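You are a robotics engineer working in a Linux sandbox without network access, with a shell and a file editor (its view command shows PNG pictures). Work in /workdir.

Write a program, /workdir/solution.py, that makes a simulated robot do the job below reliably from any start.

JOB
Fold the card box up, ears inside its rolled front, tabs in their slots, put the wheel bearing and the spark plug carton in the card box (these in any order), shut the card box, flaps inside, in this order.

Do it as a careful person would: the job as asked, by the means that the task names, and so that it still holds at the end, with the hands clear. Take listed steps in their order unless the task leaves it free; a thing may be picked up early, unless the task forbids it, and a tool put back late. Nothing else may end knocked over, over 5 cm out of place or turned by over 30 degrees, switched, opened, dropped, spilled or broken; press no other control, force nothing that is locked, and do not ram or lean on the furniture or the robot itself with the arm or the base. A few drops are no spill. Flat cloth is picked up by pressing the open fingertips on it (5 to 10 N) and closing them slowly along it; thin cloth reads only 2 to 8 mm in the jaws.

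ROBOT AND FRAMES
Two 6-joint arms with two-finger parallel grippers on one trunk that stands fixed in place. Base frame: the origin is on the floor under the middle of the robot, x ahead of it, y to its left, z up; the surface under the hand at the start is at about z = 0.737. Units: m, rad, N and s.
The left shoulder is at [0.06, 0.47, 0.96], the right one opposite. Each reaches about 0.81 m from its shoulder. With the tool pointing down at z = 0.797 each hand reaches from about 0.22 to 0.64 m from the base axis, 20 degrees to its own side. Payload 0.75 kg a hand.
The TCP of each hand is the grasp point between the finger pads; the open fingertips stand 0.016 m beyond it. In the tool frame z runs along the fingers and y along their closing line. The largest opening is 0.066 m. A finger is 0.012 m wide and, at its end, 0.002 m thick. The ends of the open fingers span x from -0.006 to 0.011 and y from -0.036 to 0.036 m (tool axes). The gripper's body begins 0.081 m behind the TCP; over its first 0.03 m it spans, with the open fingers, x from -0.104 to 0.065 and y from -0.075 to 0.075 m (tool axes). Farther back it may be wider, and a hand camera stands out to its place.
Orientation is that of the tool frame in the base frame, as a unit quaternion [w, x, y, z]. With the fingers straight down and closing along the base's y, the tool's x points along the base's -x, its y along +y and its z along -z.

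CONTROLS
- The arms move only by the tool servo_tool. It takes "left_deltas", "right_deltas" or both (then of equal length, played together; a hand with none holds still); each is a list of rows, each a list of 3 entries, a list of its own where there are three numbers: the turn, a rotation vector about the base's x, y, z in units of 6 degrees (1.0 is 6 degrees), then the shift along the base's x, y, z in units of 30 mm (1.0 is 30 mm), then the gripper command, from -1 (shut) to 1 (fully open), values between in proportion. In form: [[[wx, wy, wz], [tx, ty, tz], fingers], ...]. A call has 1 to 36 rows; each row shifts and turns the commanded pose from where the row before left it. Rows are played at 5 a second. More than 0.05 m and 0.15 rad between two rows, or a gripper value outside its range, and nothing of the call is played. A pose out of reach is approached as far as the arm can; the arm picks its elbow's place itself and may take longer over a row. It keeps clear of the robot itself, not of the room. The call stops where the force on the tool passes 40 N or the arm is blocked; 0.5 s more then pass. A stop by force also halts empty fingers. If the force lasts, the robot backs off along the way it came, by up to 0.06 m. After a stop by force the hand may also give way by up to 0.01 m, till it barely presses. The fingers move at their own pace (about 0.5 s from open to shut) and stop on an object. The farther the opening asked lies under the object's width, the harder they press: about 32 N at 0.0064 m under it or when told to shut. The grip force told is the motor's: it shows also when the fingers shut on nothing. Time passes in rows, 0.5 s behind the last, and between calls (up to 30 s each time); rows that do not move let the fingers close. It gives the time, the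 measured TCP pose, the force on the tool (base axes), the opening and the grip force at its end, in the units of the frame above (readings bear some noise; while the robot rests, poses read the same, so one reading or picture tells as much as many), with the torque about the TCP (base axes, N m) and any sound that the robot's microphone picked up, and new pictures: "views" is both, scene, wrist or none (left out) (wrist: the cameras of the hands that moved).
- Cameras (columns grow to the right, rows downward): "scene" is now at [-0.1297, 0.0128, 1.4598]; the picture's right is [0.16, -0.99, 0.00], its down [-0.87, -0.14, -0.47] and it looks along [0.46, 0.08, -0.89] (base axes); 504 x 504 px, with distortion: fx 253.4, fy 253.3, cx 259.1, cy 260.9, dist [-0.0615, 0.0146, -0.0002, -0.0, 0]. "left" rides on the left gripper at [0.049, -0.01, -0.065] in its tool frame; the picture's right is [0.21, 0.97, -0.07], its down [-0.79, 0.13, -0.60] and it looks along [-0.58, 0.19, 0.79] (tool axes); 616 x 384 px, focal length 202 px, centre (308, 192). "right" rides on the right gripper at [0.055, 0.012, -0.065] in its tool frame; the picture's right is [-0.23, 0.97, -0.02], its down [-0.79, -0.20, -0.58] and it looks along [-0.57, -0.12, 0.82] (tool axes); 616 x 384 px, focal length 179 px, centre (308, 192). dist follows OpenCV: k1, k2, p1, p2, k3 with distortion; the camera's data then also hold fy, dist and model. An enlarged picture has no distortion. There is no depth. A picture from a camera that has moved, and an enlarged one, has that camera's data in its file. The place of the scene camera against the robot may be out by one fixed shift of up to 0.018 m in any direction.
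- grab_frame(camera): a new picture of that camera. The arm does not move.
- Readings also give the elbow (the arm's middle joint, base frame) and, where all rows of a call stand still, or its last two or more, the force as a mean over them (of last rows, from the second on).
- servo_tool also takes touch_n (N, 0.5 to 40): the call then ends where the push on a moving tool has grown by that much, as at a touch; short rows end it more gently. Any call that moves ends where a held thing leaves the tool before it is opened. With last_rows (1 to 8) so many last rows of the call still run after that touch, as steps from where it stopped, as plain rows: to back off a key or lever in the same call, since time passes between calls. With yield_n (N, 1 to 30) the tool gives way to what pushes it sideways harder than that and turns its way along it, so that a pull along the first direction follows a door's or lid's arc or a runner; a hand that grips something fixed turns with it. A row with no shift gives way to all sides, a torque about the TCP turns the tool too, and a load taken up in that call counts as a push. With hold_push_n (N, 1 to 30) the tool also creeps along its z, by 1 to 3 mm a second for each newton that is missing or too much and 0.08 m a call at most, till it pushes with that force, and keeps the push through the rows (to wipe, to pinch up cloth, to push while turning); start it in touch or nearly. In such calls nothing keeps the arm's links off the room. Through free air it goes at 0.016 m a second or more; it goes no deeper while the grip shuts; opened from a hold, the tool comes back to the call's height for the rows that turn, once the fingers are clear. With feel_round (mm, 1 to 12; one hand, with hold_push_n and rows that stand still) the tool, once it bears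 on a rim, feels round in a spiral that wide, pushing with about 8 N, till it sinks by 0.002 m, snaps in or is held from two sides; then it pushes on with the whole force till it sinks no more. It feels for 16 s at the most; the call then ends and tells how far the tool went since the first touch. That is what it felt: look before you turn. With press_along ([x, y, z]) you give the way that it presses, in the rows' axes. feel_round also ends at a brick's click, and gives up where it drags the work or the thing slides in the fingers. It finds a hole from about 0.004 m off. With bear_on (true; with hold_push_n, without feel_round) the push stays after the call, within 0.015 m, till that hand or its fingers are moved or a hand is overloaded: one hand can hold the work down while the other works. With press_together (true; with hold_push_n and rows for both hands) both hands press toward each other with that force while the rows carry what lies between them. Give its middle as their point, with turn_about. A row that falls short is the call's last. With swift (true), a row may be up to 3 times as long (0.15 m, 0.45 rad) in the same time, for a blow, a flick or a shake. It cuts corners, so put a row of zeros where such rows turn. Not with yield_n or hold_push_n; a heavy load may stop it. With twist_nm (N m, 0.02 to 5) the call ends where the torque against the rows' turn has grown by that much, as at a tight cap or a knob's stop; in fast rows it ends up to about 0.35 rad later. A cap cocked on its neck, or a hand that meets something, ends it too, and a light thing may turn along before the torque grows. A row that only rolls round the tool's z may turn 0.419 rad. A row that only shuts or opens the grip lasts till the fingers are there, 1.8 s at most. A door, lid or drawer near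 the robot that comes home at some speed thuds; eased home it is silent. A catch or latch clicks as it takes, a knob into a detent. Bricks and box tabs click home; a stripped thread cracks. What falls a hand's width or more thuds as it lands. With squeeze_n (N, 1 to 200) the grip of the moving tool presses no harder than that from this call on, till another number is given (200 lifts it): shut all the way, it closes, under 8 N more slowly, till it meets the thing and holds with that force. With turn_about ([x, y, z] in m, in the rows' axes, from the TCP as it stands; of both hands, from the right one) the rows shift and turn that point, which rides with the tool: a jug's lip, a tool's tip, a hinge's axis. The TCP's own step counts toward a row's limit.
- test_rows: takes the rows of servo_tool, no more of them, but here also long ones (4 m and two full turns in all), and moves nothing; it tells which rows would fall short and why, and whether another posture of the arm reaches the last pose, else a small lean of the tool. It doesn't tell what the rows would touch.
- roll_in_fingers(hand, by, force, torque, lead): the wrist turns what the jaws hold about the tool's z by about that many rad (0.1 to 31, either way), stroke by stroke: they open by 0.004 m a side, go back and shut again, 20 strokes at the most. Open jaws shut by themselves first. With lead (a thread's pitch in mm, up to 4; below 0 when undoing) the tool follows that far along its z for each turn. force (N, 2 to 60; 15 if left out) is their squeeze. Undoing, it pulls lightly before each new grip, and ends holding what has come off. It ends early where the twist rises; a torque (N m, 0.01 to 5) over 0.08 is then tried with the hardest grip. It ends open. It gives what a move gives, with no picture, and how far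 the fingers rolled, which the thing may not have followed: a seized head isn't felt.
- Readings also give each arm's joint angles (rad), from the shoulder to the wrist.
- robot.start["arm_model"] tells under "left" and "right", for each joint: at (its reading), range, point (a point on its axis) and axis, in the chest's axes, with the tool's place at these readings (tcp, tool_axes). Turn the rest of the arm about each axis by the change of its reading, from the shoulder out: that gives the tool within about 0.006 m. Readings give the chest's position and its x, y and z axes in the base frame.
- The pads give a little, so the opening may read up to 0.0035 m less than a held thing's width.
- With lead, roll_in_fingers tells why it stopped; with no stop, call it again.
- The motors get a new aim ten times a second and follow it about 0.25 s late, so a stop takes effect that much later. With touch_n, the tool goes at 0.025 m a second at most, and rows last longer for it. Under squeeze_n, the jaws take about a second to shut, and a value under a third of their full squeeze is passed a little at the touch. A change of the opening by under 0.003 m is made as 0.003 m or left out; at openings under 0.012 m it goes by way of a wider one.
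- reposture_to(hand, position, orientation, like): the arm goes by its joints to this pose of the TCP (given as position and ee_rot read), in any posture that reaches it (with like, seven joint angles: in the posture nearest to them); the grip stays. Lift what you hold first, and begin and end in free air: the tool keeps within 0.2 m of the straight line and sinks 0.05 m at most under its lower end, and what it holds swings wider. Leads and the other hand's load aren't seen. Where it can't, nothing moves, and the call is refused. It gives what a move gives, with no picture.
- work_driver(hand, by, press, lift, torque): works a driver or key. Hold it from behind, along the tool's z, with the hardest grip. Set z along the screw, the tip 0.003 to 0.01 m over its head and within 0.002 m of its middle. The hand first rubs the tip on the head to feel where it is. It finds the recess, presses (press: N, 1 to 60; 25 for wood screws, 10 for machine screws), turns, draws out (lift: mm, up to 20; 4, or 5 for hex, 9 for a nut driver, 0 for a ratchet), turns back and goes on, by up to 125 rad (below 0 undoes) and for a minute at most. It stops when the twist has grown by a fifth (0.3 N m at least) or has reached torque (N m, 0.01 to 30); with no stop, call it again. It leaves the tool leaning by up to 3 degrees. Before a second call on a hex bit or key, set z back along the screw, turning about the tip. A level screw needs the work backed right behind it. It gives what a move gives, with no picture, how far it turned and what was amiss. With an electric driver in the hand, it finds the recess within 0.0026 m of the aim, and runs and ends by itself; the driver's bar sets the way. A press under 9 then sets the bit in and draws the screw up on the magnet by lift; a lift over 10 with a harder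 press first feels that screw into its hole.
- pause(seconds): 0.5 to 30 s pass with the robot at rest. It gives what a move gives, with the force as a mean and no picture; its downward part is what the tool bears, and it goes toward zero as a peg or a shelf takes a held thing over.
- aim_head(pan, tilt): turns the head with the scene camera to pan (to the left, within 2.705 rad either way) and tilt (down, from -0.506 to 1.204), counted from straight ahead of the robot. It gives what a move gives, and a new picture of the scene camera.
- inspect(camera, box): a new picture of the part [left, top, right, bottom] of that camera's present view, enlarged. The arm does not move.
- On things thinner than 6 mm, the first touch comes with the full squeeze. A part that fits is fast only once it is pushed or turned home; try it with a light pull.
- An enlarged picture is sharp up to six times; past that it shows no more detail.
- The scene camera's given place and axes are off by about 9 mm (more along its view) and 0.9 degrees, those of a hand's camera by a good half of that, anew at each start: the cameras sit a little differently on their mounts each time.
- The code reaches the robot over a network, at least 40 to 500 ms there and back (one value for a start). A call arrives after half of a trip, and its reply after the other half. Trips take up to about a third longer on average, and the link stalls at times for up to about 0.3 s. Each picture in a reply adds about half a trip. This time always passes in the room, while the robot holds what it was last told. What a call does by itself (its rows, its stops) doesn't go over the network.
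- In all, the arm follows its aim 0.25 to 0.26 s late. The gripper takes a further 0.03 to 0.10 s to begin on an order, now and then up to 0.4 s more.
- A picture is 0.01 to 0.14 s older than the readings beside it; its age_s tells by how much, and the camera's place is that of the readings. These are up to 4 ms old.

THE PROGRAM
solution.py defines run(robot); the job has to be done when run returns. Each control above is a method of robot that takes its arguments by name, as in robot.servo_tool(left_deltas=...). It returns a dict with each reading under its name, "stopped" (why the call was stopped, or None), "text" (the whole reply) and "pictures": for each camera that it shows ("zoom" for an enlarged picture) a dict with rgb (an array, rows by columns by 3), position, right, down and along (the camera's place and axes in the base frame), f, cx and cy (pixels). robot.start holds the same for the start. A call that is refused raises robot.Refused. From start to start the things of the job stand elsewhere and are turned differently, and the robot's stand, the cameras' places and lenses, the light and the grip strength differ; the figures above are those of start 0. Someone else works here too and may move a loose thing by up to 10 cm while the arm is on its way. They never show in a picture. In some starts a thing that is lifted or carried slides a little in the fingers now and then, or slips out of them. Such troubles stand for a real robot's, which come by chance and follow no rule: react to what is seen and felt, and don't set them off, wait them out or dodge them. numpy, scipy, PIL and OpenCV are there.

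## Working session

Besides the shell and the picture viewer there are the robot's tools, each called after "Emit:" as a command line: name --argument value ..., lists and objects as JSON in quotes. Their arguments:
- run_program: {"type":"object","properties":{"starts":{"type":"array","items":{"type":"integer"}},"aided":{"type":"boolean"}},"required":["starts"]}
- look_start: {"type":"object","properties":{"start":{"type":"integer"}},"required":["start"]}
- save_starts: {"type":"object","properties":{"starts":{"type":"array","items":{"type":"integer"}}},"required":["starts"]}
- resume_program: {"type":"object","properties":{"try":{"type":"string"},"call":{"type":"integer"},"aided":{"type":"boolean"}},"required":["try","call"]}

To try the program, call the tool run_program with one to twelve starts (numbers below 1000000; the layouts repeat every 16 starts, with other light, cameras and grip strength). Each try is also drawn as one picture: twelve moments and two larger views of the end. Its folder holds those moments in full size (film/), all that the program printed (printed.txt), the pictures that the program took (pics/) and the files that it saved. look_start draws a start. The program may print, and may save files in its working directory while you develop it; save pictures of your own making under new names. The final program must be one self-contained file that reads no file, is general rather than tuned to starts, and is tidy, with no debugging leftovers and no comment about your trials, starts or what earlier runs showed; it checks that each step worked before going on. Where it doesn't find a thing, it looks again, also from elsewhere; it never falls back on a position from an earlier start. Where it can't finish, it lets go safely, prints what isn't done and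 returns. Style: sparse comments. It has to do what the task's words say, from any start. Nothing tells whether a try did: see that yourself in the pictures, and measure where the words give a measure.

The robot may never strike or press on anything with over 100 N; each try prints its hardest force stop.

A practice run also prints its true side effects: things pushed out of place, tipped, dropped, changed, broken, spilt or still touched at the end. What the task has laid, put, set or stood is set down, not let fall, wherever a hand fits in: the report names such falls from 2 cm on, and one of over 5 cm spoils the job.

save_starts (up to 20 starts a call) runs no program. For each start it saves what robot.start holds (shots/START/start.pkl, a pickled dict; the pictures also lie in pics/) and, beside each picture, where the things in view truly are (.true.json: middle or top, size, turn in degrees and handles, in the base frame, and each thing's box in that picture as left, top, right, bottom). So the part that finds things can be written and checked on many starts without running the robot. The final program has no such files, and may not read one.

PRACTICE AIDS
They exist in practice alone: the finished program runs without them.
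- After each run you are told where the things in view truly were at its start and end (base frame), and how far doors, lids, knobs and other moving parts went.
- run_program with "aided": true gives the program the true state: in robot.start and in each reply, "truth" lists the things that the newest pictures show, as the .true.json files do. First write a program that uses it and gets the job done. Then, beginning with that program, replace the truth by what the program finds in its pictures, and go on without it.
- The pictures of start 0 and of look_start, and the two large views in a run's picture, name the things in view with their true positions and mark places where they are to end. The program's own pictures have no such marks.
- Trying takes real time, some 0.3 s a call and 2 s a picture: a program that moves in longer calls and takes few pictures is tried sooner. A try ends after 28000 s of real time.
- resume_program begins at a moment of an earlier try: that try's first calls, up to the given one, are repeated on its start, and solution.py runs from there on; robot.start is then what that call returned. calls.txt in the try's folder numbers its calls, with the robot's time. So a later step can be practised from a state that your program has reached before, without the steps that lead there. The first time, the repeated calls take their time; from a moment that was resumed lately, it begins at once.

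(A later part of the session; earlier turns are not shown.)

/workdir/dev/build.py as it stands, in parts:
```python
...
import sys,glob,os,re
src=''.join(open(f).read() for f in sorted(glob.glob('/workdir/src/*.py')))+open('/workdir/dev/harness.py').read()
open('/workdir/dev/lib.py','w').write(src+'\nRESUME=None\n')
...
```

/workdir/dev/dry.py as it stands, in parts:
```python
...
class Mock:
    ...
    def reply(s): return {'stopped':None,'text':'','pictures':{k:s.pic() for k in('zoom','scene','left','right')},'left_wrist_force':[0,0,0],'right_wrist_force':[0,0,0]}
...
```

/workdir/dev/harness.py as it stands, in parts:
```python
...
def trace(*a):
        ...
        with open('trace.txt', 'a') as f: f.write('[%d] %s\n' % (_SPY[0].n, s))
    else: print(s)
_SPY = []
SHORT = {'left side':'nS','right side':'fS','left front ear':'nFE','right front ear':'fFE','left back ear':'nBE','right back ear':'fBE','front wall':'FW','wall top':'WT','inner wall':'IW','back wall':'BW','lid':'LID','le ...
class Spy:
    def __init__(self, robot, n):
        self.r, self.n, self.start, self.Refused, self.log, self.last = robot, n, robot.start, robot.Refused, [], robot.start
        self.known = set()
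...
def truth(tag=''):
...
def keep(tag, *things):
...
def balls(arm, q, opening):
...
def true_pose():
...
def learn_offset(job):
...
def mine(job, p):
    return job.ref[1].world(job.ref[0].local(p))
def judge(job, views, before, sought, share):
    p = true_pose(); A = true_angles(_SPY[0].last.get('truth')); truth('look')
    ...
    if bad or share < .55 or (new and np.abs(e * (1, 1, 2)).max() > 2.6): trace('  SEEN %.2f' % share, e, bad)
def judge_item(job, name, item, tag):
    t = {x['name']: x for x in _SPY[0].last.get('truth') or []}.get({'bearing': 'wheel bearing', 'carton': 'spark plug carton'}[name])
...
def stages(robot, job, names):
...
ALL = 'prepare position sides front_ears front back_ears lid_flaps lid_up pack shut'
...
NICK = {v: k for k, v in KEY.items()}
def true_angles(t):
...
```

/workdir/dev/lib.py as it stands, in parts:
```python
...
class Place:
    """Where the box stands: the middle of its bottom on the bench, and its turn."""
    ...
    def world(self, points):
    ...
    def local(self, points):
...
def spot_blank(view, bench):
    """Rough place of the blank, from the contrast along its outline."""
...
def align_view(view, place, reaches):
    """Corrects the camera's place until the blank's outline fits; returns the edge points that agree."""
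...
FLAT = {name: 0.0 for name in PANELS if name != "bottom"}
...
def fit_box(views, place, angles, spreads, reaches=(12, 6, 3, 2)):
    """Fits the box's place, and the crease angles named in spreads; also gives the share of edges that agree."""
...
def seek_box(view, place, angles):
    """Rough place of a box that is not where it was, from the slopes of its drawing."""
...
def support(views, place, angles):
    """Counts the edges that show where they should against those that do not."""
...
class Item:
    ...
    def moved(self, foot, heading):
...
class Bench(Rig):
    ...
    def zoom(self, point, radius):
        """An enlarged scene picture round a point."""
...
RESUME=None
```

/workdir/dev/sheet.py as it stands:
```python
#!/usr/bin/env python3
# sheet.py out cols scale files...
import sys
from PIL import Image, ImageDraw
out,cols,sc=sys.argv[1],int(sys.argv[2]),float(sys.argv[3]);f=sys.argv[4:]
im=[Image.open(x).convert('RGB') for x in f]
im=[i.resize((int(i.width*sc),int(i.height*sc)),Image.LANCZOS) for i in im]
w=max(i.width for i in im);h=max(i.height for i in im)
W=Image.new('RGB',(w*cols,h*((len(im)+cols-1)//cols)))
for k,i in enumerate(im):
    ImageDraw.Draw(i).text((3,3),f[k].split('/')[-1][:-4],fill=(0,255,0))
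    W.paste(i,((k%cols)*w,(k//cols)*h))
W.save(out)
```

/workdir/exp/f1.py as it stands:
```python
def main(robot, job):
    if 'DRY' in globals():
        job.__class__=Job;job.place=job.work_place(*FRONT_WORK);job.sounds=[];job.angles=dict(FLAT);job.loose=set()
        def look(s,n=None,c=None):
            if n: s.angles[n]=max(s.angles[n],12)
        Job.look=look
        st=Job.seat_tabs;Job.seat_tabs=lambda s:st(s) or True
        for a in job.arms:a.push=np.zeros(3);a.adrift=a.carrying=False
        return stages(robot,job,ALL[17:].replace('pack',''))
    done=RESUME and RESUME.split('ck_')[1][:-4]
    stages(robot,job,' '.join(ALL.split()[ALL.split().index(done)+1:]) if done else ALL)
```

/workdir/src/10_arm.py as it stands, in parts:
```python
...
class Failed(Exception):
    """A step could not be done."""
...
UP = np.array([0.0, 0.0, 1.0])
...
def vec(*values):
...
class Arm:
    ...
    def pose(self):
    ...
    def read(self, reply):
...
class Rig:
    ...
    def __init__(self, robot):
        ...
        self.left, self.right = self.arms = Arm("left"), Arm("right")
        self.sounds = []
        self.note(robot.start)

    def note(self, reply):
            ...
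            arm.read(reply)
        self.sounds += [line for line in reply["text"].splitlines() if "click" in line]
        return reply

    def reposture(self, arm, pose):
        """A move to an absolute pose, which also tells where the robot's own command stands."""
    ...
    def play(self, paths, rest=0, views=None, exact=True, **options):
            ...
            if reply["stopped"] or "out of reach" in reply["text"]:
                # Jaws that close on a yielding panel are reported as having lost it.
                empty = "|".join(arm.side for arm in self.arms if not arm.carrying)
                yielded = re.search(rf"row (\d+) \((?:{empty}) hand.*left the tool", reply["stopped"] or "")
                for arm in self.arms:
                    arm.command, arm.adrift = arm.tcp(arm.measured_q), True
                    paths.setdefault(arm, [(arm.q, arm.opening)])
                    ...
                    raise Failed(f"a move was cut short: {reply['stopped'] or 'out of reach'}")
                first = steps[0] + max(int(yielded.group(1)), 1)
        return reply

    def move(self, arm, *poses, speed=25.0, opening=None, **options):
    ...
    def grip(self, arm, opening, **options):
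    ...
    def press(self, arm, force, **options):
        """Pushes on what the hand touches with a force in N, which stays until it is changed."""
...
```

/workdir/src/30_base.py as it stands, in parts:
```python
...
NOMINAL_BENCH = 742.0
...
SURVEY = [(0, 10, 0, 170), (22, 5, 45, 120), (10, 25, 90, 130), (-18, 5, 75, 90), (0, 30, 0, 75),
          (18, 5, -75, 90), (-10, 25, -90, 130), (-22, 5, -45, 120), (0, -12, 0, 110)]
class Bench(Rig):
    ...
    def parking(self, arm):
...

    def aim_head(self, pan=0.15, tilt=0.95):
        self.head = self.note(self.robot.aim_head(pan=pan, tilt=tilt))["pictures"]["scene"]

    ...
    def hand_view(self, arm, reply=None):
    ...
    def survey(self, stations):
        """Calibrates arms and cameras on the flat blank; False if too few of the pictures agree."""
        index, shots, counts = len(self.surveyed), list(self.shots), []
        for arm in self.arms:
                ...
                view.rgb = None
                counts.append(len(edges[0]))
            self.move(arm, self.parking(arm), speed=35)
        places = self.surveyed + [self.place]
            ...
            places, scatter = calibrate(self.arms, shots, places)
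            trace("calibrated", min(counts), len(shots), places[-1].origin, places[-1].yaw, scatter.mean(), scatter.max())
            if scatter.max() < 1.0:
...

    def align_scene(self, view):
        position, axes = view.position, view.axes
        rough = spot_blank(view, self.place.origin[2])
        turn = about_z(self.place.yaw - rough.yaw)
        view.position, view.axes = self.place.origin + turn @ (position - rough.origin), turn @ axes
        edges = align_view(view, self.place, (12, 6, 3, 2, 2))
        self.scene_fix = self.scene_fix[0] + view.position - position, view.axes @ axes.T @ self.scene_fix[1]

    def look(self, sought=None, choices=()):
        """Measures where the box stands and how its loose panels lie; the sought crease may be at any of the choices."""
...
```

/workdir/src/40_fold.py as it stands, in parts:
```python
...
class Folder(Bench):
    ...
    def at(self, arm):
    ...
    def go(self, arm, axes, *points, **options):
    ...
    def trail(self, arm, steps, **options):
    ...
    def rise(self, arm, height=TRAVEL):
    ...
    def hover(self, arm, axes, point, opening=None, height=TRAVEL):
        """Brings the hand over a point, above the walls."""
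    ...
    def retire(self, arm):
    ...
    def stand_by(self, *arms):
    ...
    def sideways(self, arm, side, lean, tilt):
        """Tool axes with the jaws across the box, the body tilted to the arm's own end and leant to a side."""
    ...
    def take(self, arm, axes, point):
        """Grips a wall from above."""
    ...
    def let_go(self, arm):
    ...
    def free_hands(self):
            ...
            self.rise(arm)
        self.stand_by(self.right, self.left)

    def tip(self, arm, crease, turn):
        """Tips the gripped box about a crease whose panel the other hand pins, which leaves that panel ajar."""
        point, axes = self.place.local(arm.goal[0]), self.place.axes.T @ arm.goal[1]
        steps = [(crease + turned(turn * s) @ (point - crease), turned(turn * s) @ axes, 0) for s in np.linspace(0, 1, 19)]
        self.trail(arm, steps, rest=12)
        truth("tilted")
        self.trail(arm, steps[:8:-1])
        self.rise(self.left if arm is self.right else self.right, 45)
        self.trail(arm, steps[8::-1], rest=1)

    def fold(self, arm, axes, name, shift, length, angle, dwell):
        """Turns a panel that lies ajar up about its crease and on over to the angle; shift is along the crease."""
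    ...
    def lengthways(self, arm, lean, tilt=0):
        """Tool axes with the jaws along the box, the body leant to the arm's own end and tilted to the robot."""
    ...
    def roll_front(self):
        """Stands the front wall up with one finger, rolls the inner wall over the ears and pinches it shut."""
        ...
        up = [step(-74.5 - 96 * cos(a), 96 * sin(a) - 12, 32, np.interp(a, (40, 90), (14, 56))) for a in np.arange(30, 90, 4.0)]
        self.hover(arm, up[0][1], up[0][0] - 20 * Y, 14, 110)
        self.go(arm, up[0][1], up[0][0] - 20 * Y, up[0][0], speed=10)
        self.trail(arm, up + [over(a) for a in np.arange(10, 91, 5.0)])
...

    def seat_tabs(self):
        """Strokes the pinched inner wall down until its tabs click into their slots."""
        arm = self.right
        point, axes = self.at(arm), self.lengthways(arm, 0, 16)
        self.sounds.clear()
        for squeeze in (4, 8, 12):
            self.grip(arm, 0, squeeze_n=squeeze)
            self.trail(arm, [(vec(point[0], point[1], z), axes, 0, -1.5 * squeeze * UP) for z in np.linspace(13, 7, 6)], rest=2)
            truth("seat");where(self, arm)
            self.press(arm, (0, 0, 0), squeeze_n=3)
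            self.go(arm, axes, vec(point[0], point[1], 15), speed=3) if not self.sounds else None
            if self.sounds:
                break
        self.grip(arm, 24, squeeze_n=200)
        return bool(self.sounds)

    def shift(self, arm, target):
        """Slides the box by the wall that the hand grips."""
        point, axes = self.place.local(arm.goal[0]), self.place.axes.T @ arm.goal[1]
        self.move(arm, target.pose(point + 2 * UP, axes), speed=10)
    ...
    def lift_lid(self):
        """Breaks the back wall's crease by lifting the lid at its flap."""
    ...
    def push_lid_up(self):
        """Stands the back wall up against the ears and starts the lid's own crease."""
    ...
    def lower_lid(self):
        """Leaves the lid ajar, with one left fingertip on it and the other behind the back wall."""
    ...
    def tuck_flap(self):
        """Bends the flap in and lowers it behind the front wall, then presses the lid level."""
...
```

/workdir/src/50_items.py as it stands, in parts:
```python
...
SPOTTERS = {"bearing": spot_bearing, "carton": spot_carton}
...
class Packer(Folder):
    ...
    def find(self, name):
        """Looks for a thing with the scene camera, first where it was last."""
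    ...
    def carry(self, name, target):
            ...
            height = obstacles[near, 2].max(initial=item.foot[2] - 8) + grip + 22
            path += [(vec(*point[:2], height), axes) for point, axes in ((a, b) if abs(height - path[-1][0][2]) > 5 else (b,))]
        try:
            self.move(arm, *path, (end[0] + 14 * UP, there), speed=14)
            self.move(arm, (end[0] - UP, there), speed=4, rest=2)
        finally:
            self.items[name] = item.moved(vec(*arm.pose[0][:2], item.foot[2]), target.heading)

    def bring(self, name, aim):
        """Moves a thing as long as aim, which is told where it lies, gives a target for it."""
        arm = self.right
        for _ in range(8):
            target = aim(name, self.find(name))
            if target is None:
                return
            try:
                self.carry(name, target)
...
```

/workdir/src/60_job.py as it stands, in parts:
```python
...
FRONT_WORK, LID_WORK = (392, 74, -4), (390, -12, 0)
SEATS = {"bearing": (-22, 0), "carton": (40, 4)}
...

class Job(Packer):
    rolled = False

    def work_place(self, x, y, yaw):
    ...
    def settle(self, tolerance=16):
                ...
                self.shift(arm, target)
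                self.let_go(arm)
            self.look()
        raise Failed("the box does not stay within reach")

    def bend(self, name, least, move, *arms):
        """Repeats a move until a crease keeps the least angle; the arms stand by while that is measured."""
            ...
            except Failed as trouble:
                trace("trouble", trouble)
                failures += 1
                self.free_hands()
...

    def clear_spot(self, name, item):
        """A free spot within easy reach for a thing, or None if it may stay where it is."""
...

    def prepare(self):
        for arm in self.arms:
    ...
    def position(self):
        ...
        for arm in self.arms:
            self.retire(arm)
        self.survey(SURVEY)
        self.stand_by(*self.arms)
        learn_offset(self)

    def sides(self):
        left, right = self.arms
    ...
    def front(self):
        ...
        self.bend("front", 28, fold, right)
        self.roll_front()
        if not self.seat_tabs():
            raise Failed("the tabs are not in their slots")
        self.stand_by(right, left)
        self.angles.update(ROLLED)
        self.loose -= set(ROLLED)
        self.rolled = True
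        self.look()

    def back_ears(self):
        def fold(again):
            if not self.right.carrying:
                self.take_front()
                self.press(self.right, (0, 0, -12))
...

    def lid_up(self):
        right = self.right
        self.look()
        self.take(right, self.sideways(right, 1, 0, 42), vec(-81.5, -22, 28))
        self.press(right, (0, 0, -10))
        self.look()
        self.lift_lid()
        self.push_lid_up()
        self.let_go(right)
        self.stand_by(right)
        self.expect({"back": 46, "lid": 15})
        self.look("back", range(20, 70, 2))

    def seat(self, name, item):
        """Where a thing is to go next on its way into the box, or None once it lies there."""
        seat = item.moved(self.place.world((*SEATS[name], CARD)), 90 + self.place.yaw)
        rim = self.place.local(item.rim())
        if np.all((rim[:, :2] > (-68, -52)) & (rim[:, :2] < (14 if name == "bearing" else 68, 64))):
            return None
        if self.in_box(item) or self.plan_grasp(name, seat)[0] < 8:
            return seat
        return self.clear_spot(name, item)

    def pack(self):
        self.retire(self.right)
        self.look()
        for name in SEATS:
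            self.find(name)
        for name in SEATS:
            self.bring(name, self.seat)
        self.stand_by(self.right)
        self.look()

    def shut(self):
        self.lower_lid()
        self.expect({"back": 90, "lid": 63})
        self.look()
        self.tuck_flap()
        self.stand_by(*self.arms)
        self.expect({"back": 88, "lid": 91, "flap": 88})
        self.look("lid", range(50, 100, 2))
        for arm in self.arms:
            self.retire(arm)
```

```bash
cd /workdir && ls runs/048_start7/pics/*.png | sort -V | head -30 | xargs -n1 basename | tr '\n' ' '; ls runs/00[3-6]*/pics/*zoom.png | head; python3 - <<'E'
import cv2,glob
f=sorted(glob.glob('/workdir/runs/00[3-6]*/pics/*zoom.png'))[:3]
print(f)
E
python3 dev/sheet.py v/a.png 3 1.0 $(ls runs/00[3-6]*/pics/*zoom.png | head -3)
```

```text
000_left.png 000_right.png 000_scene.png 003_scene.png 004_zoom.png 005_left.png 006_left.png 008_left.png 009_left.png 011_left.png 014_right.png 015_right.png 017_right.png 018_right.png 020_right.png 023_zoom.png 024_zoom.png 025_zoom.png 026_zoom.png 027_zoom.png 028_zoom.png 031_right.png 043_zoom.png 044_zoom.png 045_zoom.png 046_zoom.png 049_right.png 061_zoom.png 062_zoom.png 078_zoom.png runs/003_start12/pics/003_zoom.png
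runs/003_start12/pics/004_zoom.png
runs/003_start12/pics/005_zoom.png
runs/003_start12/pics/006_zoom.png
runs/003_start12/pics/007_zoom.png
runs/003_start12/pics/008_zoom.png
runs/004_start4/pics/005_zoom.png
runs/004_start4/pics/006_zoom.png
runs/004_start4/pics/007_zoom.png
runs/004_start4/pics/008_zoom.png
['/workdir/runs/003_start12/pics/003_zoom.png', '/workdir/runs/003_start12/pics/004_zoom.png', '/workdir/runs/003_start12/pics/005_zoom.png']
```

View /workdir/v/a.png

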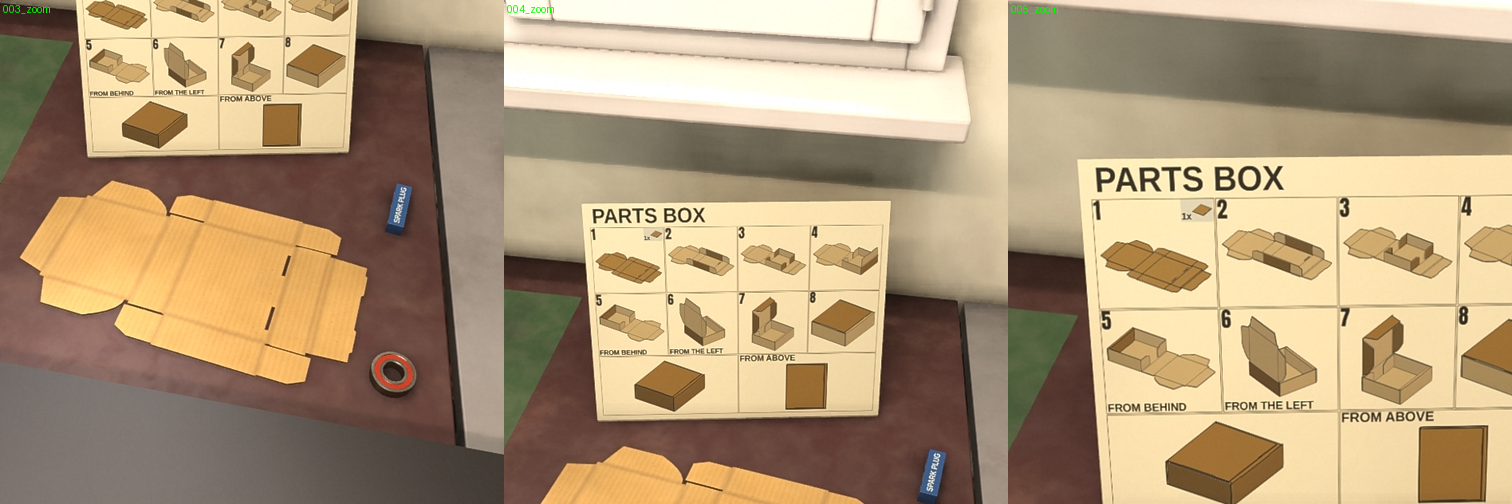

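```bash
cd /workdir && grep -h "click" runs/048_start7/trace.txt runs/048_start11/trace.txt | cut -c1-200; grep -h "left the tool" runs/04*/trace.txt | cut -c1-260 | sort | uniq | head -5; ./t 48 7 445 473 | cut -c1-150; ./t 48 7 283 303 | cut -c1-150
```

```text
[295] TEXT ['heard: click, click']
[273] TEXT ['heard: click, click']
[145] TEXT ['stopped in row 13 (left hand): the held thing left the tool; the commanded pose is now the measured one']
[24] EXC [('main', 1550), ('stages', 1526), ('prepare', 1254), ('carry', 1219), ('move', 289), ('play', 283)] Failed('a move was cut short: stopped in row 6 (right hand): the held thing left the tool; the commanded pose is now the measured one')
[24] EXC [('main', 1550), ('stages', 1526), ('prepare', 1254), ('carry', 1219), ('move', 289), ('play', 283)] Failed('a move was cut short: stopped in row 8 (right hand): the held thing left the tool; the commanded pose is now the measured one')
[24] TEXT ['stopped in row 6 (right hand): the held thing left the tool; the commanded pose is now the measured one']
[24] TEXT ['stopped in row 8 (right hand): the held thing left the tool; the commanded pose is now the measured one']
== 048_start7 04_17:14
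445 CHECKPOINT lid_flaps
446 look 386 -20 741 -1 0
451 look 391 -20 742 -1 1
455 lifted 390 -20 741 -1 0 nS=89 BW=37 LID=12 FL=56
458 lifted BW=13 LID=0 FL=59
463 over 391 -22 741 -2 0 BW=91 LID=32
473 look 391 -22 741 -1 0 BW=45 LID=14
473 CHECKPOINT lid_up
== 048_start7 04_17:14
283 over fS=89 FW=90 WT=81 IW=23
284 down nS=90 WT=98 IW=57
285 pinch 8.4 385 67 741 -3 0 nS=88 WT=71 IW=109
287 seat 385 68 741 -3 0 WT=73 IW=107
291 seat 384 67 741 -3 0 WT=75 IW=105
295 TEXT 'heard: click click'
295 seat WT=80 IW=101
303 look 382 69 741 -4 0
303 CHECKPOINT front
```

```bash
cd /workdir && cp -r src src_v050 && python3 - <<'E'
def sub(p, *pairs):
    s=open(p).read()
    for a,b in pairs:
        assert s.count(a)==1,(p,a,s.count(a))
        s=s.replace(a,b)
    open(p,'w').write(s)
def cut(p,a,b,new):
    s=open(p).read(); i=s.index(a); j=s.index(b,i) if b else len(s)
    open(p,'w').write(s[:i]+new+s[j:])
open('dev/ed.py','w').write('''def sub(p, *pairs):
    s=open(p).read()
    for a,b in pairs:
        assert s.count(a)==1,(p,a,s.count(a))
        s=s.replace(a,b)
    open(p,'w').write(s)
def cut(p,a,b,new):
    s=open(p).read(); i=s.index(a); j=s.index(b,i) if b else len(s)
    open(p,'w').write(s[:i]+new+s[j:])
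''')
sub('src/10_arm.py',
 ("        self.sounds = []\n","        self.clicks = 0\n"),
 ("""        self.sounds += [line for line in reply["text"].splitlines() if "click" in line]\n""","""        self.clicks += reply["text"].count("click")\n"""),
 ("""                # Jaws that close on a yielding panel are reported as having lost it.
                empty = "|".join(arm.side for arm in self.arms if not arm.carrying)
                yielded = re.search(rf"row (\\d+) \\((?:{empty}) hand.*left the tool", reply["stopped"] or "")
                for arm in self.arms:
""","""                # Empty jaws that close on a yielding panel are also reported as having lost it.
                lost = re.search(r"row (\\d+) \\((left|right) hand.*left the tool", reply["stopped"] or "")
                yielded = lost and not getattr(self, lost[2]).carrying
                for arm in self.arms:
                    arm.carrying &= not lost or lost[2] != arm.side
"""),
 ("max(int(yielded.group(1)), 1)","max(int(lost[1]), 1)"))
sub('src/30_base.py',
 ("rough = spot_blank(view, self.place.origin[2])\n","rough = spot_blank(view, self.place.origin[2]) or self.place\n"),
 ("        edges = align_view(view, self.place, (12, 6, 3, 2, 2))\n","        align_view(view, self.place, (12, 6, 3, 2, 2))\n"),
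 ("index, shots, counts = len(self.surveyed), list(self.shots), []","index, shots = len(self.surveyed), list(self.shots)"),
 ("                counts.append(len(edges[0]))\n",""),
 ("min(counts), ",""),
 ("    def aim_head(self, pan=0.15, tilt=0.95):\n        self.head = self.note(self.robot.aim_head(pan=pan, tilt=tilt))","    def aim_head(self, pan):\n        self.head = self.note(self.robot.aim_head(pan=pan, tilt=0.95))"))
cut('src/30_base.py',"    def look(self",None,'''    def look(self, choices=(), radius=270):
        """Measures where the box stands and how its loose panels lie; choices are angles that some creases may have."""
        views = [self.zoom(self.place.world((0, 55, 20)), radius)]
        views += [self.hand_view(arm) for arm in self.arms if choices and self.place.local(arm.pose[0])[2] > 120]
        for view in views:
            view.covers = np.vstack([arm.balls(arm.measured_q, arm.width) for arm in self.arms])
        spreads = dict.fromkeys(self.loose, 3.0)
        place, angles, share = fit_box(views[:1], self.place, self.angles, spreads)
        if share < 0.55:
            other = fit_box(views[:1], seek_box(views[0], self.place, self.angles), self.angles, spreads)
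            place, angles, share = max((place, angles, share), other, key=lambda fit: fit[2])
        if choices:
            def merit(choice):
                surprise = sum(abs(angle - self.angles[name]) for name, angle in choice.items())
                return support(views, place, {**angles, **choice}) - min(surprise / 2, 5)

            best = max(choices, key=merit)
            self.loose.update(best)
            place, angles, closer = fit_box(views, place, {**angles, **best}, {**spreads, **dict.fromkeys(best, 10.0)}, (6, 3, 2))
            share = max(share, closer)
        judge(self, views, place, angles, choices, share)
        if share < 0.36:
            raise Failed("the box is not in sight")
        self.place, self.angles = place, angles
''')
cut('dev/harness.py',"def judge(job","def judge_item",'''def judge(job, views, place, angles, choices, share):
    p = true_pose(); A = true_angles(_SPY[0].last.get('truth')); truth('look'); sought = list(choices[0]) if choices else []
    new = p and hasattr(job, 'ref') and Place(mine(job, p.origin), p.yaw + job.ref[1].yaw - job.ref[0].yaw)
    keep('look', views, (job.place, job.angles), choices, set(job.loose), new)
    e = new and np.append(new.local(place.origin)[:2], place.yaw - new.yaw)
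    bad = ' '.join('%s%+d' % (NICK[k], round(angles[k] - a)) for k, a in A.items() if abs(angles[k] - a) > (4.5 if k in sought else 8))
    if not A: bad = ' '.join('%s=%d' % (NICK[k], angles[k]) for k in sought)
    if bad or share < .48 or (new and np.abs(e * (1, 1, 2)).max() > 2.6): trace('  SEEN %.2f' % share, e, bad)
''')
sub('src/40_fold.py',
 ("""        self.stand_by(self.right, self.left)

""","""        self.stand_by(self.right, self.left)

    def regain(self, choices=()):
        \"\"\"Looks at the box, and again farther round and with the hands out of the way if it is not seen.\"\"\"
        try:
            self.look(choices)
        except Failed:
            self.free_hands()
            for arm in self.arms:
                self.retire(arm)
            self.look(choices, 400)

"""),
 ("""        self.hover(arm, up[0][1], up[0][0] - 20 * Y, 14, 110)
""","""        self.clicks = 0
        self.hover(arm, up[0][1], up[0][0] - 20 * Y, 14, 110)
"""))
cut('src/40_fold.py',"    def seat_tabs","    def shift",'''    def seat_tabs(self):
        """Strokes the pinched inner wall down, in its middle and then over each tab, until both tabs have clicked."""
        arm = self.right
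        y, axes = self.at(arm)[1], self.lengthways(arm, 0, 16)
        for x, squeeze in ((0, 4), (0, 8), (0, 12), (0, 12), (30, 12), (30, 14), (-30, 12), (-30, 14)):
            if abs(self.at(arm)[0] - x) > 15:
                self.grip(arm, 15)
                self.go(arm, axes, (x, y + 3, 15), speed=6, rest=1)
            self.grip(arm, 0, squeeze_n=squeeze)
            self.trail(arm, [(vec(x, y, z), axes, 0, -1.5 * squeeze * UP) for z in np.linspace(13, 7, 6)], rest=2)
            truth("seat")
            self.press(arm, (0, 0, 0), squeeze_n=3)
            if self.clicks >= 2:
                break
            self.go(arm, axes, (x, y, 15), speed=3)
        trace("note clicks", self.clicks, x, squeeze)
        self.grip(arm, 24, squeeze_n=200)

''')
cut('src/50_items.py',"        try:\n            self.move(arm, *path","    def bring",'''        try:
            self.move(arm, *path, (end[0] + 14 * UP, there), speed=14)
        except Failed:
            if not arm.carrying:
                raise
            self.rise(arm)
            self.move(arm, (start[0] + 80 * UP, axes), (start[0] + 14 * UP, axes), speed=14)
            end = start
        finally:
            self.items[name] = item.moved(vec(*arm.pose[0][:2], item.foot[2]), target.heading)
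        self.move(arm, (end[0] - UP, end[1]), speed=4, rest=2)

''')
sub('src/50_items.py',("            self.retire(arm)\n            self.look()\n","            self.retire(arm)\n            self.regain()\n"),
 ("for point, axes in ((a, b)","for point, turn in ((a, b)"),("(vec(*point[:2], height), axes)","(vec(*point[:2], height), turn)"),
 ('''                trace("trouble", trouble)\n''','''                print(f"Moving the {name} again: {trouble}.")\n'''))
sub('src/60_job.py',
 ("                self.let_go(arm)\n            self.look()\n","                self.let_go(arm)\n            self.regain()\n"))
cut('src/60_job.py',"    def bend","    def clear_spot",'''    def bend(self, name, least, move, *arms, choices=None):
        """Repeats a move until a crease keeps the least angle; the arms stand by while that is measured."""
        completed = 0
        for _ in range(5):
            before = self.angles[name]
            if before >= least:
                return
            try:
                self.settle()
                move(completed)
                self.stand_by(*arms)
                completed += 1
            except Failed as trouble:
                print(f"Bending a crease again: {trouble}.")
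                self.free_hands()
            self.regain(choices or [{name: angle} for angle in np.arange(before - 4, least + 35, 4)])
            trace("bent", NICK[name], round(self.angles[name]))
        if self.angles[name] < least:
            raise Failed("a crease does not stay bent")

''')
cut('src/60_job.py',"    def prepare","    def sides",'''    def find_blank(self):
        for arm in self.arms:
            self.reposture(arm, self.parking(arm))
        for pan in (0.15, 0.35, -0.05):
            self.aim_head(pan)
            self.place = spot_blank(self.zoom(vec(400, 100, NOMINAL_BENCH), 400), NOMINAL_BENCH)
            if self.place and self.survey(SURVEY[::2]):
                return
        raise Failed("the flat box is not in sight")

    def make_room(self):
        for name in SPOTTERS:
            self.find(name)
        for name in SPOTTERS:
            self.bring(name, self.clear_spot)

    def prepare(self):
        self.find_blank()
        learn_offset(self)
        self.make_room()

    def position(self):
        for _ in range(3):
            self.settle(6)
            for arm in self.arms:
                self.retire(arm)
            if self.survey(SURVEY):
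                learn_offset(self)
                return self.stand_by(*self.arms)
            self.regain()
        raise Failed("the hand cameras do not agree on the box")

''')
cut('src/60_job.py',"        self.roll_front()\n","    def back_ears",'''        self.roll_front()
        self.seat_tabs()
        self.stand_by(right, left)
        self.angles.update(ROLLED)
        self.loose -= set(ROLLED)
        self.regain([{name: ROLLED[name] * share for name in ("front", "top", "inner")} for share in np.linspace(0.4, 1, 7)])
        if self.clicks < 2 or self.angles["front"] < 80:
            raise Failed("the tabs are not in their slots")
        self.angles.update(ROLLED)
        self.loose -= set(ROLLED)
        self.rolled = True

''')
cut('src/60_job.py',"    def lid_up","    def seat",'''    def lid_up(self):
        right = self.right

        def hold_wall():
            if not right.carrying:
                self.take(right, self.sideways(right, 1, 0, 42), vec(-81.5, -22, 28))
                self.press(right, (0, 0, -10))
                self.look()

        def lift(again):
            hold_wall()
            self.lift_lid()
            self.expect({"back": 13, "lid": 0})

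        def push(again):
            hold_wall()
            self.push_lid_up()
            self.let_go(right)
            self.expect({"back": 46, "lid": 15})

        self.regain()
        self.bend("back", 8, lift)
        self.bend("back", 35, push, right)

''')
cut('src/60_job.py',"    def pack",None,'''    def pack(self):
        self.settle(30)
        self.retire(self.right)
        self.regain()
        for name in SEATS:
            self.find(name)
        for name in (*SEATS, "bearing"):
            self.bring(name, self.seat)

    def shut(self):
        def close(again):
            self.lower_lid()
            self.expect({"back": 90, "lid": 61})
            self.look()
            self.tuck_flap()
            self.expect(SHUT)

        ajar = [{"back": back, "lid": lid, "flap": 62} for back in range(40, 91, 10) for lid in range(10, 81, 7)]
        self.bend("lid", 86, close, *self.arms, choices=[SHUT] + ajar)
''')
sub('src/60_job.py',('''

class Job''','''SHUT = {"back": 88.0, "lid": 92.0, "flap": 87.0}


class Job'''))
sub('dev/harness.py',("_SPY = []\n","_SPY = []\nimport builtins\ndef print(*a, **k):\n    trace('trouble', *a) if _SPY else builtins.print(*a, **k)\n"),("    else: print(s)","    else: builtins.print(s)"))
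open('exp/f1.py','w').write('''def main(robot, job):
    if 'DRY' in globals():
        job.__class__=Job;job.place=job.work_place(*FRONT_WORK);job.clicks=0;job.angles=dict(FLAT);job.loose=set()
        def look(s,c=(),r=0):
            for n in (c[0] if c else ()): s.angles[n]=max(s.angles[n],12)
            s.clicks=2
        Job.look=look
        for a in job.arms:a.push=np.zeros(3);a.adrift=a.carrying=False
        return stages(robot,job,ALL[17:].replace('pack',''))
    done=RESUME and RESUME.split('ck_')[1][:-4]
    if job: job.clicks=0
    stages(robot,job,' '.join(ALL.split()[ALL.split().index(done)+1:]) if done else ALL)
''')
E
sed -n 1,14p src/60_job.py; python3 dev/build.py exp/f1.py 47:0 position && python3 dev/dry.py | cut -c1-200
```

```text
# ---------------------------------------------------------------- the job

# Where the box is within easy reach of both hands, for the work on its front and on its lid.
FRONT_WORK, LID_WORK = (392, 74, -4), (390, -12, 0)
SEATS = {"bearing": (-22, 0), "carton": (40, 4)}
ROLLED = {"front": 89.5, "top": 81.0, "inner": 98.5, ("side", 1): 90.0, ("side", -1): 90.0,
          ("front ear", 1): 89.6, ("front ear", -1): 89.6}
SHUT = {"back": 88.0, "lid": 92.0, "flap": 87.0}


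class Job(Packer):
    rolled = False
resume 047_start0 92
![114] bend<sides<stages rows 10 gap (112, 9, 17) plate 103 table 26 xmax 608 l sh<56 el>41 wr 61..85 roll -102..-64 dq 7
![115] bend<sides<stages rows 7 gap (105, 17, 10) plate 103 table 26 xmax 602 l sh<62 el>42 wr 77..84 roll -66..-64 dq 1
![116] bend<sides<stages rows 13 gap (96, 17, 10) plate 103 table 26 xmax 602 l sh<63 el>44 wr 74..77 roll -67..-66 dq 1
![298] bend<back_ears<stages rows 6 gap (11, 17, 14) plate 73 table 59 xmax 465 l sh<37 el>96 wr 28..29 roll -70..-70 dq 1
![299] bend<back_ears<stages rows 6 gap (15, 17, 14) plate 90 table 65 xmax 465 l sh<36 el>96 wr 30..33 roll -69..-64 dq 0
dry done, 868 s
```

```bash
cd /workdir && python3 dev/build.py exp/f1.py
```

```text
(no output)
```

Emit:
run_program --starts '[2,3,4,5]' --aided true

```text
start 2: the program ran to its end; ended at 1146 s after 480 calls; force stops 0; side effects: none; picture: runs/051_start2/film.png
truly, at the start (base frame, m): card box middle [0.493, 0.07, 0.746], turned -16.0 degrees; wheel bearing middle [0.31, -0.064, 0.754], turned -93.0 degrees; card box inside top [0.494, 0.072, 0.747], turned -16.0 degrees; spark plug carton middle [0.575, -0.124, 0.755], turned 33.0 degrees; card box left side middle [0.392, 0.1, 0.746], turned to -0.0 degrees (shut 90.0, open 0.0); card box inner wall middle [0.452, -0.074, 0.746], turned to 0.0 degrees (shut 90.0, open 0.0); card box left front ear middle [0.365, 0.006, 0.746], turned to -0.0 degrees (shut 90.0, open 0.0); card box wall top middle [0.46, -0.048, 0.746], turned to -0.0 degrees (shut 90.0, open 0.0); card box front wall middle [0.467, -0.022, 0.746], turned to -0.0 degrees (shut 90.0, open 0.0); card box left back ear middle [0.418, 0.191, 0.746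], turned to 0.0 degrees (shut 90.0, open 0.0); card box right front ear middle [0.568, -0.052, 0.746], turned to -0.0 degrees (shut 90.0, open 0.0); green fuse middle [0.524, -0.349, 0.77], turned -57.0 degrees; card box back wall middle [0.52, 0.163, 0.746], turned to -0.0 degrees (shut 90.0, open 0.0); blue fuse middle [0.477, -0.379, 0.77], turned -57.0 degrees; orange fuse middle [0.571, -0.318, 0.77], turned -57.0 degrees; card box left lid wing middle [0.454, 0.279, 0.746], turned to 0.0 degrees (shut 90.0, open 0.0)
truly, at the end (base frame, m): card box middle [0.391, -0.018, 0.746], turned -8.0 degrees; wheel bearing middle [0.286, -0.228, 0.754], turned -93.0 degrees; card box inside top [0.391, -0.017, 0.748], turned -8.0 degrees; spark plug carton middle [0.575, -0.124, 0.755], turned 33.0 degrees; card box lid flap middle [0.43, 0.25, 0.751], turned to 13.9 degrees (shut 90.0, open 0.0); card box lid middle [0.418, 0.166, 0.746], turned to 0.0 degrees (shut 90.0, open 0.0); card box wall top middle [0.381, -0.086, 0.795], turned to 81.6 degrees (shut 90.0, open 0.0); card box right lid wing middle [0.512, 0.155, 0.75], turned to 11.5 degrees (shut 90.0, open 0.0); card box left lid wing middle [0.325, 0.183, 0.752], turned to 18.0 degrees (shut 90.0, open 0.0); card box front wall middle [0.38, -0.089, 0.77], turned to 89.5 degrees (shut 90.0, open 0.0); card box inner wall middle [0.381, -0.082, 0.771], turned to 97.4 degrees (shut 90.0, open 0.0); card box back wall middle [0.405, 0.076, 0.746], turned to -0.0 degrees (shut 90.0, open 0.0); card box right side middle [0.472, -0.03, 0.77], turned to 89.0 degrees (shut 90.0, open 0.0); card box right back ear middle [0.455, 0.038, 0.77], turned to 95.6 degrees (shut 90.0, open 0.0); card box left back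 ear middle [0.346, 0.055, 0.77], turned to 95.0 degrees (shut 90.0, open 0.0); card box left side middle [0.31, -0.006, 0.77], turned to 90.5 degrees (shut 90.0, open 0.0)
truly, parts that move: card box left side turns from 90 (shut) to 0 (open) degrees: -0 at the start, -0.1 to 146.6 on the way, 90.5 at the end; card box inner wall turns from 90 (shut) to 0 (open) degrees: 0 at the start, 0 to 109 on the way, 97.4 at the end; card box left front ear turns from 90 (shut) to 0 (open) degrees: -0 at the start, -27.9 to 153.7 on the way, 89.6 at the end; card box wall top turns from 90 (shut) to 0 (open) degrees: -0 at the start, -0.2 to 98 on the way, 81.6 at the end; card box front wall turns from 90 (shut) to 0 (open) degrees: -0 at the start, -0 to 90.5 on the way, 89.5 at the end; card box left back ear turns from 90 (shut) to 0 (open) degrees: 0 at the start, -27.9 to 161.2 on the way, 95 at the end; card box right front ear turns from 90 (shut) to 0 (open) degrees: -0 at the start, -22.9 to 151.8 on the way, 89.6 at the end; card box back wall turns from 90 (shut) to 0 (open) degrees: -0 at the start, -1.1 to 11.7 on the way, -0 at the end

start 3: the program ran to its end; ended at 1092 s after 528 calls; force stops 0; side effects: none; picture: runs/051_start3/film.png
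truly, at the start (base frame, m): card box middle [0.43, 0.061, 0.737], turned 35.0 degrees; wheel bearing middle [0.267, -0.143, 0.745], turned -92.0 degrees; card box inside top [0.429, 0.062, 0.739], turned 35.0 degrees; spark plug carton middle [0.519, -0.165, 0.748], turned -10.0 degrees; card box back wall middle [0.375, 0.139, 0.737], turned to -0.0 degrees (shut 90.0, open 0.0); card box lid middle [0.323, 0.213, 0.737], turned to -0.0 degrees (shut 90.0, open 0.0); card box right back ear middle [0.461, 0.199, 0.737], turned to 0.0 degrees (shut 90.0, open 0.0); card box right lid wing middle [0.399, 0.27, 0.737], turned to 0.0 degrees (shut 90.0, open 0.0); card box left back ear middle [0.289, 0.078, 0.737], turned to 0.0 degrees (shut 90.0, open 0.0); card box right side middle [0.516, 0.122, 0.737], turned to -0.0 degrees (shut 90.0, open 0.0); card box left lid wing middle [0.243, 0.16, 0.737], turned to 0.0 degrees (shut 90.0, open 0.0); card box lid flap middle [0.273, 0.283, 0.737], turned to 0.0 degrees (shut 90.0, open 0.0); card box left front ear middle [0.4, -0.08, 0.737], turned to -0.0 degrees (shut 90.0, open 0.0); card box left side middle [0.344, 0.0, 0.737], turned to -0.0 degrees (shut 90.0, open 0.0); card box front wall middle [0.485, -0.018, 0.737], turned to -0.0 degrees (shut 90.0, open 0.0); card box right front ear middle [0.573, 0.042, 0.737], turned to -0.0 degrees (shut 90.0, open 0.0)
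truly, at the end (base frame, m): card box middle [0.401, -0.013, 0.737], turned -1.0 degrees; card box wall top middle [0.4, -0.082, 0.786], turned to 81.1 degrees (shut 90.0, open 0.0); card box front wall middle [0.4, -0.085, 0.762], turned to 89.5 degrees (shut 90.0, open 0.0); card box inner wall middle [0.4, -0.078, 0.763], turned to 97.9 degrees (shut 90.0, open 0.0); card box lid flap middle [0.4, -0.073, 0.764], turned to 86.3 degrees (shut 90.0, open 0.0); card box lid middle [0.401, -0.006, 0.784], turned to 93.4 degrees (shut 90.0, open 0.0); card box right side middle [0.483, -0.014, 0.762], turned to 89.3 degrees (shut 90.0, open 0.0); card box left lid wing middle [0.326, -0.007, 0.766], turned to 93.8 degrees (shut 90.0, open 0.0); card box left side middle [0.32, -0.012, 0.762], turned to 90.3 degrees (shut 90.0, open 0.0); card box back wall middle [0.402, 0.06, 0.762], turned to 87.4 degrees (shut 90.0, open 0.0); orange fuse middle [0.543, -0.367, 0.761], turned -58.0 degrees; green fuse middle [0.496, -0.397, 0.761], turned -58.0 degrees; yellow fuse middle [0.589, -0.338, 0.761], turned -58.0 degrees; blue fuse middle [0.45, -0.426, 0.761], turned -58.0 degrees; fuse rack middle [0.531, -0.4, 0.746], turned -58.0 degrees; brown fuse middle [0.565, -0.402, 0.761], turned -58.0 degrees
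truly, parts that move: card box back wall turns from 90 (shut) to 0 (open) degrees: -0 at the start, -1.5 to 90.7 on the way, 87.4 at the end; card box lid turns from 90 (shut) to 0 (open) degrees: -0 at the start, -0.4 to 93.4 on the way, 93.4 at the end; card box right back ear turns from 90 (shut) to 0 (open) degrees: 0 at the start, -27.1 to 159.5 on the way, 89.6 at the end; card box right lid wing turns from 90 (shut) to 0 (open) degrees: 0 at the start, 0 to 160.8 on the way, 94.6 at the end; card box left back ear turns from 90 (shut) to 0 (open) degrees: 0 at the start, -27.9 to 159.7 on the way, 89.4 at the end; card box right side turns from 90 (shut) to 0 (open) degrees: -0 at the start, -0 to 145.8 on the way, 89.3 at the end; card box left lid wing turns from 90 (shut) to 0 (open) degrees: 0 at the start, 0 to 158.8 on the way, 93.8 at the end; card box lid flap turns from 90 (shut) to 0 (open) degrees: 0 at the start, 0 to 100.3 on the way, 86.3 at the end

start 4: the program ran to its end; ended at 1092 s after 518 calls; force stops 0; side effects: none; picture: runs/051_start4/film.png
truly, at the start (base frame, m): card box middle [0.429, 0.053, 0.75], turned 9.0 degrees; wheel bearing middle [0.288, -0.159, 0.758], turned -100.0 degrees; card box inside top [0.429, 0.055, 0.752], turned 9.0 degrees; spark plug carton middle [0.452, -0.195, 0.759], turned -25.0 degrees; card box left back ear middle [0.31, 0.13, 0.75], turned to 0.0 degrees (shut 90.0, open 0.0); card box left side middle [0.325, 0.036, 0.75], turned to -0.0 degrees (shut 90.0, open 0.0); card box back wall middle [0.414, 0.148, 0.75], turned to -0.0 degrees (shut 90.0, open 0.0); card box left lid wing middle [0.305, 0.225, 0.75], turned to 0.0 degrees (shut 90.0, open 0.0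); card box lid middle [0.399, 0.237, 0.75], turned to -0.0 degrees (shut 90.0, open 0.0); card box left front ear middle [0.341, -0.06, 0.75], turned to -0.0 degrees (shut 90.0, open 0.0); card box front wall middle [0.444, -0.041, 0.75], turned to -0.0 degrees (shut 90.0, open 0.0); card box inner wall middle [0.453, -0.095, 0.75], turned to 0.0 degrees (shut 90.0, open 0.0); card box right back ear middle [0.518, 0.164, 0.75], turned to 0.0 degrees (shut 90.0, open 0.0); card box right side middle [0.533, 0.07, 0.75], turned to -0.0 degrees (shut 90.0, open 0.0); blue fuse middle [0.473, -0.405, 0.777], turned -82.0 degrees; card box wall top middle [0.449, -0.068, 0.75], turned to -0.0 degrees (shut 90.0, open 0.0)
truly, at the end (base frame, m): card box middle [0.398, -0.018, 0.75], turned -5.0 degrees; wheel bearing middle [0.38, -0.016, 0.761], turned -100.0 degrees; card box inside top [0.399, -0.016, 0.752], turned -5.0 degrees; spark plug carton middle [0.441, -0.017, 0.762], turned 85.0 degrees; card box wall top middle [0.393, -0.086, 0.799], turned to 81.1 degrees (shut 90.0, open 0.0); card box front wall middle [0.393, -0.089, 0.774], turned to 89.5 degrees (shut 90.0, open 0.0); card box inner wall middle [0.393, -0.082, 0.776], turned to 98.0 degrees (shut 90.0, open 0.0); card box lid middle [0.406, 0.074, 0.853], turned to 49.5 degrees (shut 90.0, open 0.0); card box right side middle [0.48, -0.024, 0.774], turned to 89.1 degrees (shut 90.0, open 0.0); card box lid flap middle [0.404, 0.047, 0.928], turned to 51.6 degrees (shut 90.0, open 0.0); card box right lid wing middle [0.478, 0.05, 0.853], turned to 98.7 degrees (shut 90.0, open 0.0); card box left side middle [0.317, -0.011, 0.774], turned to 90.1 degrees (shut 90.0, open 0.0); card box left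 lid wing middle [0.329, 0.062, 0.853], turned to 94.8 degrees (shut 90.0, open 0.0); card box back wall middle [0.406, 0.069, 0.769], turned to 49.7 degrees (shut 90.0, open 0.0); card box right back ear middle [0.459, 0.046, 0.775], turned to 88.8 degrees (shut 90.0, open 0.0); card box left back ear middle [0.35, 0.055, 0.774], turned to 90.0 degrees (shut 90.0, open 0.0)
truly, parts that move: card box left back ear turns from 90 (shut) to 0 (open) degrees: 0 at the start, -27.9 to 158.6 on the way, 90 at the end; card box left side turns from 90 (shut) to 0 (open) degrees: -0 at the start, -0 to 146.6 on the way, 90.1 at the end; card box back wall turns from 90 (shut) to 0 (open) degrees: -0 at the start, -2.3 to 90.7 on the way, 49.7 at the end; card box left lid wing turns from 90 (shut) to 0 (open) degrees: 0 at the start, 0 to 159.9 on the way, 94.8 at the end; card box lid turns from 90 (shut) to 0 (open) degrees: -0 at the start, -1 to 86.2 on the way, 49.5 at the end; card box left front ear turns from 90 (shut) to 0 (open) degrees: -0 at the start, -27.9 to 151.3 on the way, 89.6 at the end; card box front wall turns from 90 (shut) to 0 (open) degrees: -0 at the start, -0 to 90.5 on the way, 89.5 at the end; card box inner wall turns from 90 (shut) to 0 (open) degrees: 0 at the start, 0 to 109.5 on the way, 98 at the end

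start 5: the program ran to its end; ended at 1222 s after 539 calls; force stops 0; side effects: none; picture: runs/051_start5/film.png
truly, at the start (base frame, m): card box middle [0.428, 0.062, 0.747], turned 29.0 degrees; wheel bearing middle [0.309, -0.174, 0.754], turned 20.0 degrees; card box inside top [0.428, 0.063, 0.748], turned 29.0 degrees; spark plug carton middle [0.507, -0.183, 0.757], turned -19.0 degrees; card box back wall middle [0.383, 0.146, 0.747], turned to -0.0 degrees (shut 90.0, open 0.0); card box right back ear middle [0.476, 0.196, 0.747], turned to 0.0 degrees (shut 90.0, open 0.0); card box left back ear middle [0.29, 0.095, 0.747], turned to 0.0 degrees (shut 90.0, open 0.0); card box lid middle [0.339, 0.225, 0.747], turned to -0.0 degrees (shut 90.0, open 0.0); card box right side middle [0.521, 0.112, 0.747], turned to -0.0 degrees (shut 90.0, open 0.0); card box left side middle [0.336, 0.011, 0.747], turned to -0.0 degrees (shut 90.0, open 0.0); card box right lid wing middle [0.422, 0.273, 0.747], turned to 0.0 degrees (shut 90.0, open 0.0); card box left lid wing middle [0.255, 0.182, 0.747], turned to 0.0 degrees (shut 90.0, open 0.0); card box front wall middle [0.474, -0.023, 0.747], turned to -0.0 degrees (shut 90.0, open 0.0); card box left front ear middle [0.382, -0.074, 0.747], turned to -0.0 degrees (shut 90.0, open 0.0); card box wall top middle [0.487, -0.047, 0.747], turned to -0.0 degrees (shut 90.0, open 0.0); card box lid flap middle [0.298, 0.301, 0.747], turned to 0.0 degrees (shut 90.0, open 0.0)
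truly, at the end (base frame, m): card box middle [0.385, -0.014, 0.747], turned 3.0 degrees; card box wall top middle [0.389, -0.082, 0.796], turned to 80.0 degrees (shut 90.0, open 0.0); card box front wall middle [0.389, -0.086, 0.771], turned to 89.5 degrees (shut 90.0, open 0.0); card box inner wall middle [0.388, -0.079, 0.772], turned to 99.0 degrees (shut 90.0, open 0.0); card box lid flap middle [0.388, -0.074, 0.775], turned to 86.9 degrees (shut 90.0, open 0.0); card box lid middle [0.384, -0.007, 0.794], turned to 92.8 degrees (shut 90.0, open 0.0); card box right side middle [0.466, -0.009, 0.771], turned to 89.2 degrees (shut 90.0, open 0.0); card box left lid wing middle [0.31, -0.014, 0.776], turned to 96.7 degrees (shut 90.0, open 0.0); card box left side middle [0.303, -0.019, 0.771], turned to 89.7 degrees (shut 90.0, open 0.0); card box back wall middle [0.381, 0.059, 0.771], turned to 87.5 degrees (shut 90.0, open 0.0); card box left back ear middle [0.326, 0.051, 0.771], turned to 90.9 degrees (shut 90.0, open 0.0); blue fuse middle [0.586, -0.331, 0.771], turned -113.0 degrees; red fuse middle [0.569, -0.371, 0.771], turned -113.0 degrees; green fuse middle [0.637, -0.353, 0.771], turned -113.0 degrees; yellow fuse middle [0.621, -0.393, 0.771], turned -113.0 degrees; box leaflet middle [0.728, 0.17, 0.878], turned -78.0 degrees
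truly, parts that move: card box back wall turns from 90 (shut) to 0 (open) degrees: -0 at the start, -1.3 to 90.7 on the way, 87.5 at the end; card box right back ear turns from 90 (shut) to 0 (open) degrees: 0 at the start, -24.5 to 162.8 on the way, 90.8 at the end; card box left back ear turns from 90 (shut) to 0 (open) degrees: 0 at the start, -28.1 to 158.4 on the way, 90.9 at the end; card box lid turns from 90 (shut) to 0 (open) degrees: -0 at the start, -0.9 to 92.8 on the way, 92.8 at the end; card box right side turns from 90 (shut) to 0 (open) degrees: -0 at the start, -0 to 144.9 on the way, 89.2 at the end; card box left side turns from 90 (shut) to 0 (open) degrees: -0 at the start, -0 to 146.8 on the way, 89.7 at the end; card box right lid wing turns from 90 (shut) to 0 (open) degrees: 0 at the start, 0 to 164.1 on the way, 97.5 at the end; card box left lid wing turns from 90 (shut) to 0 (open) degrees: 0 at the start, 0 to 161.7 on the way, 96.7 at the end
```

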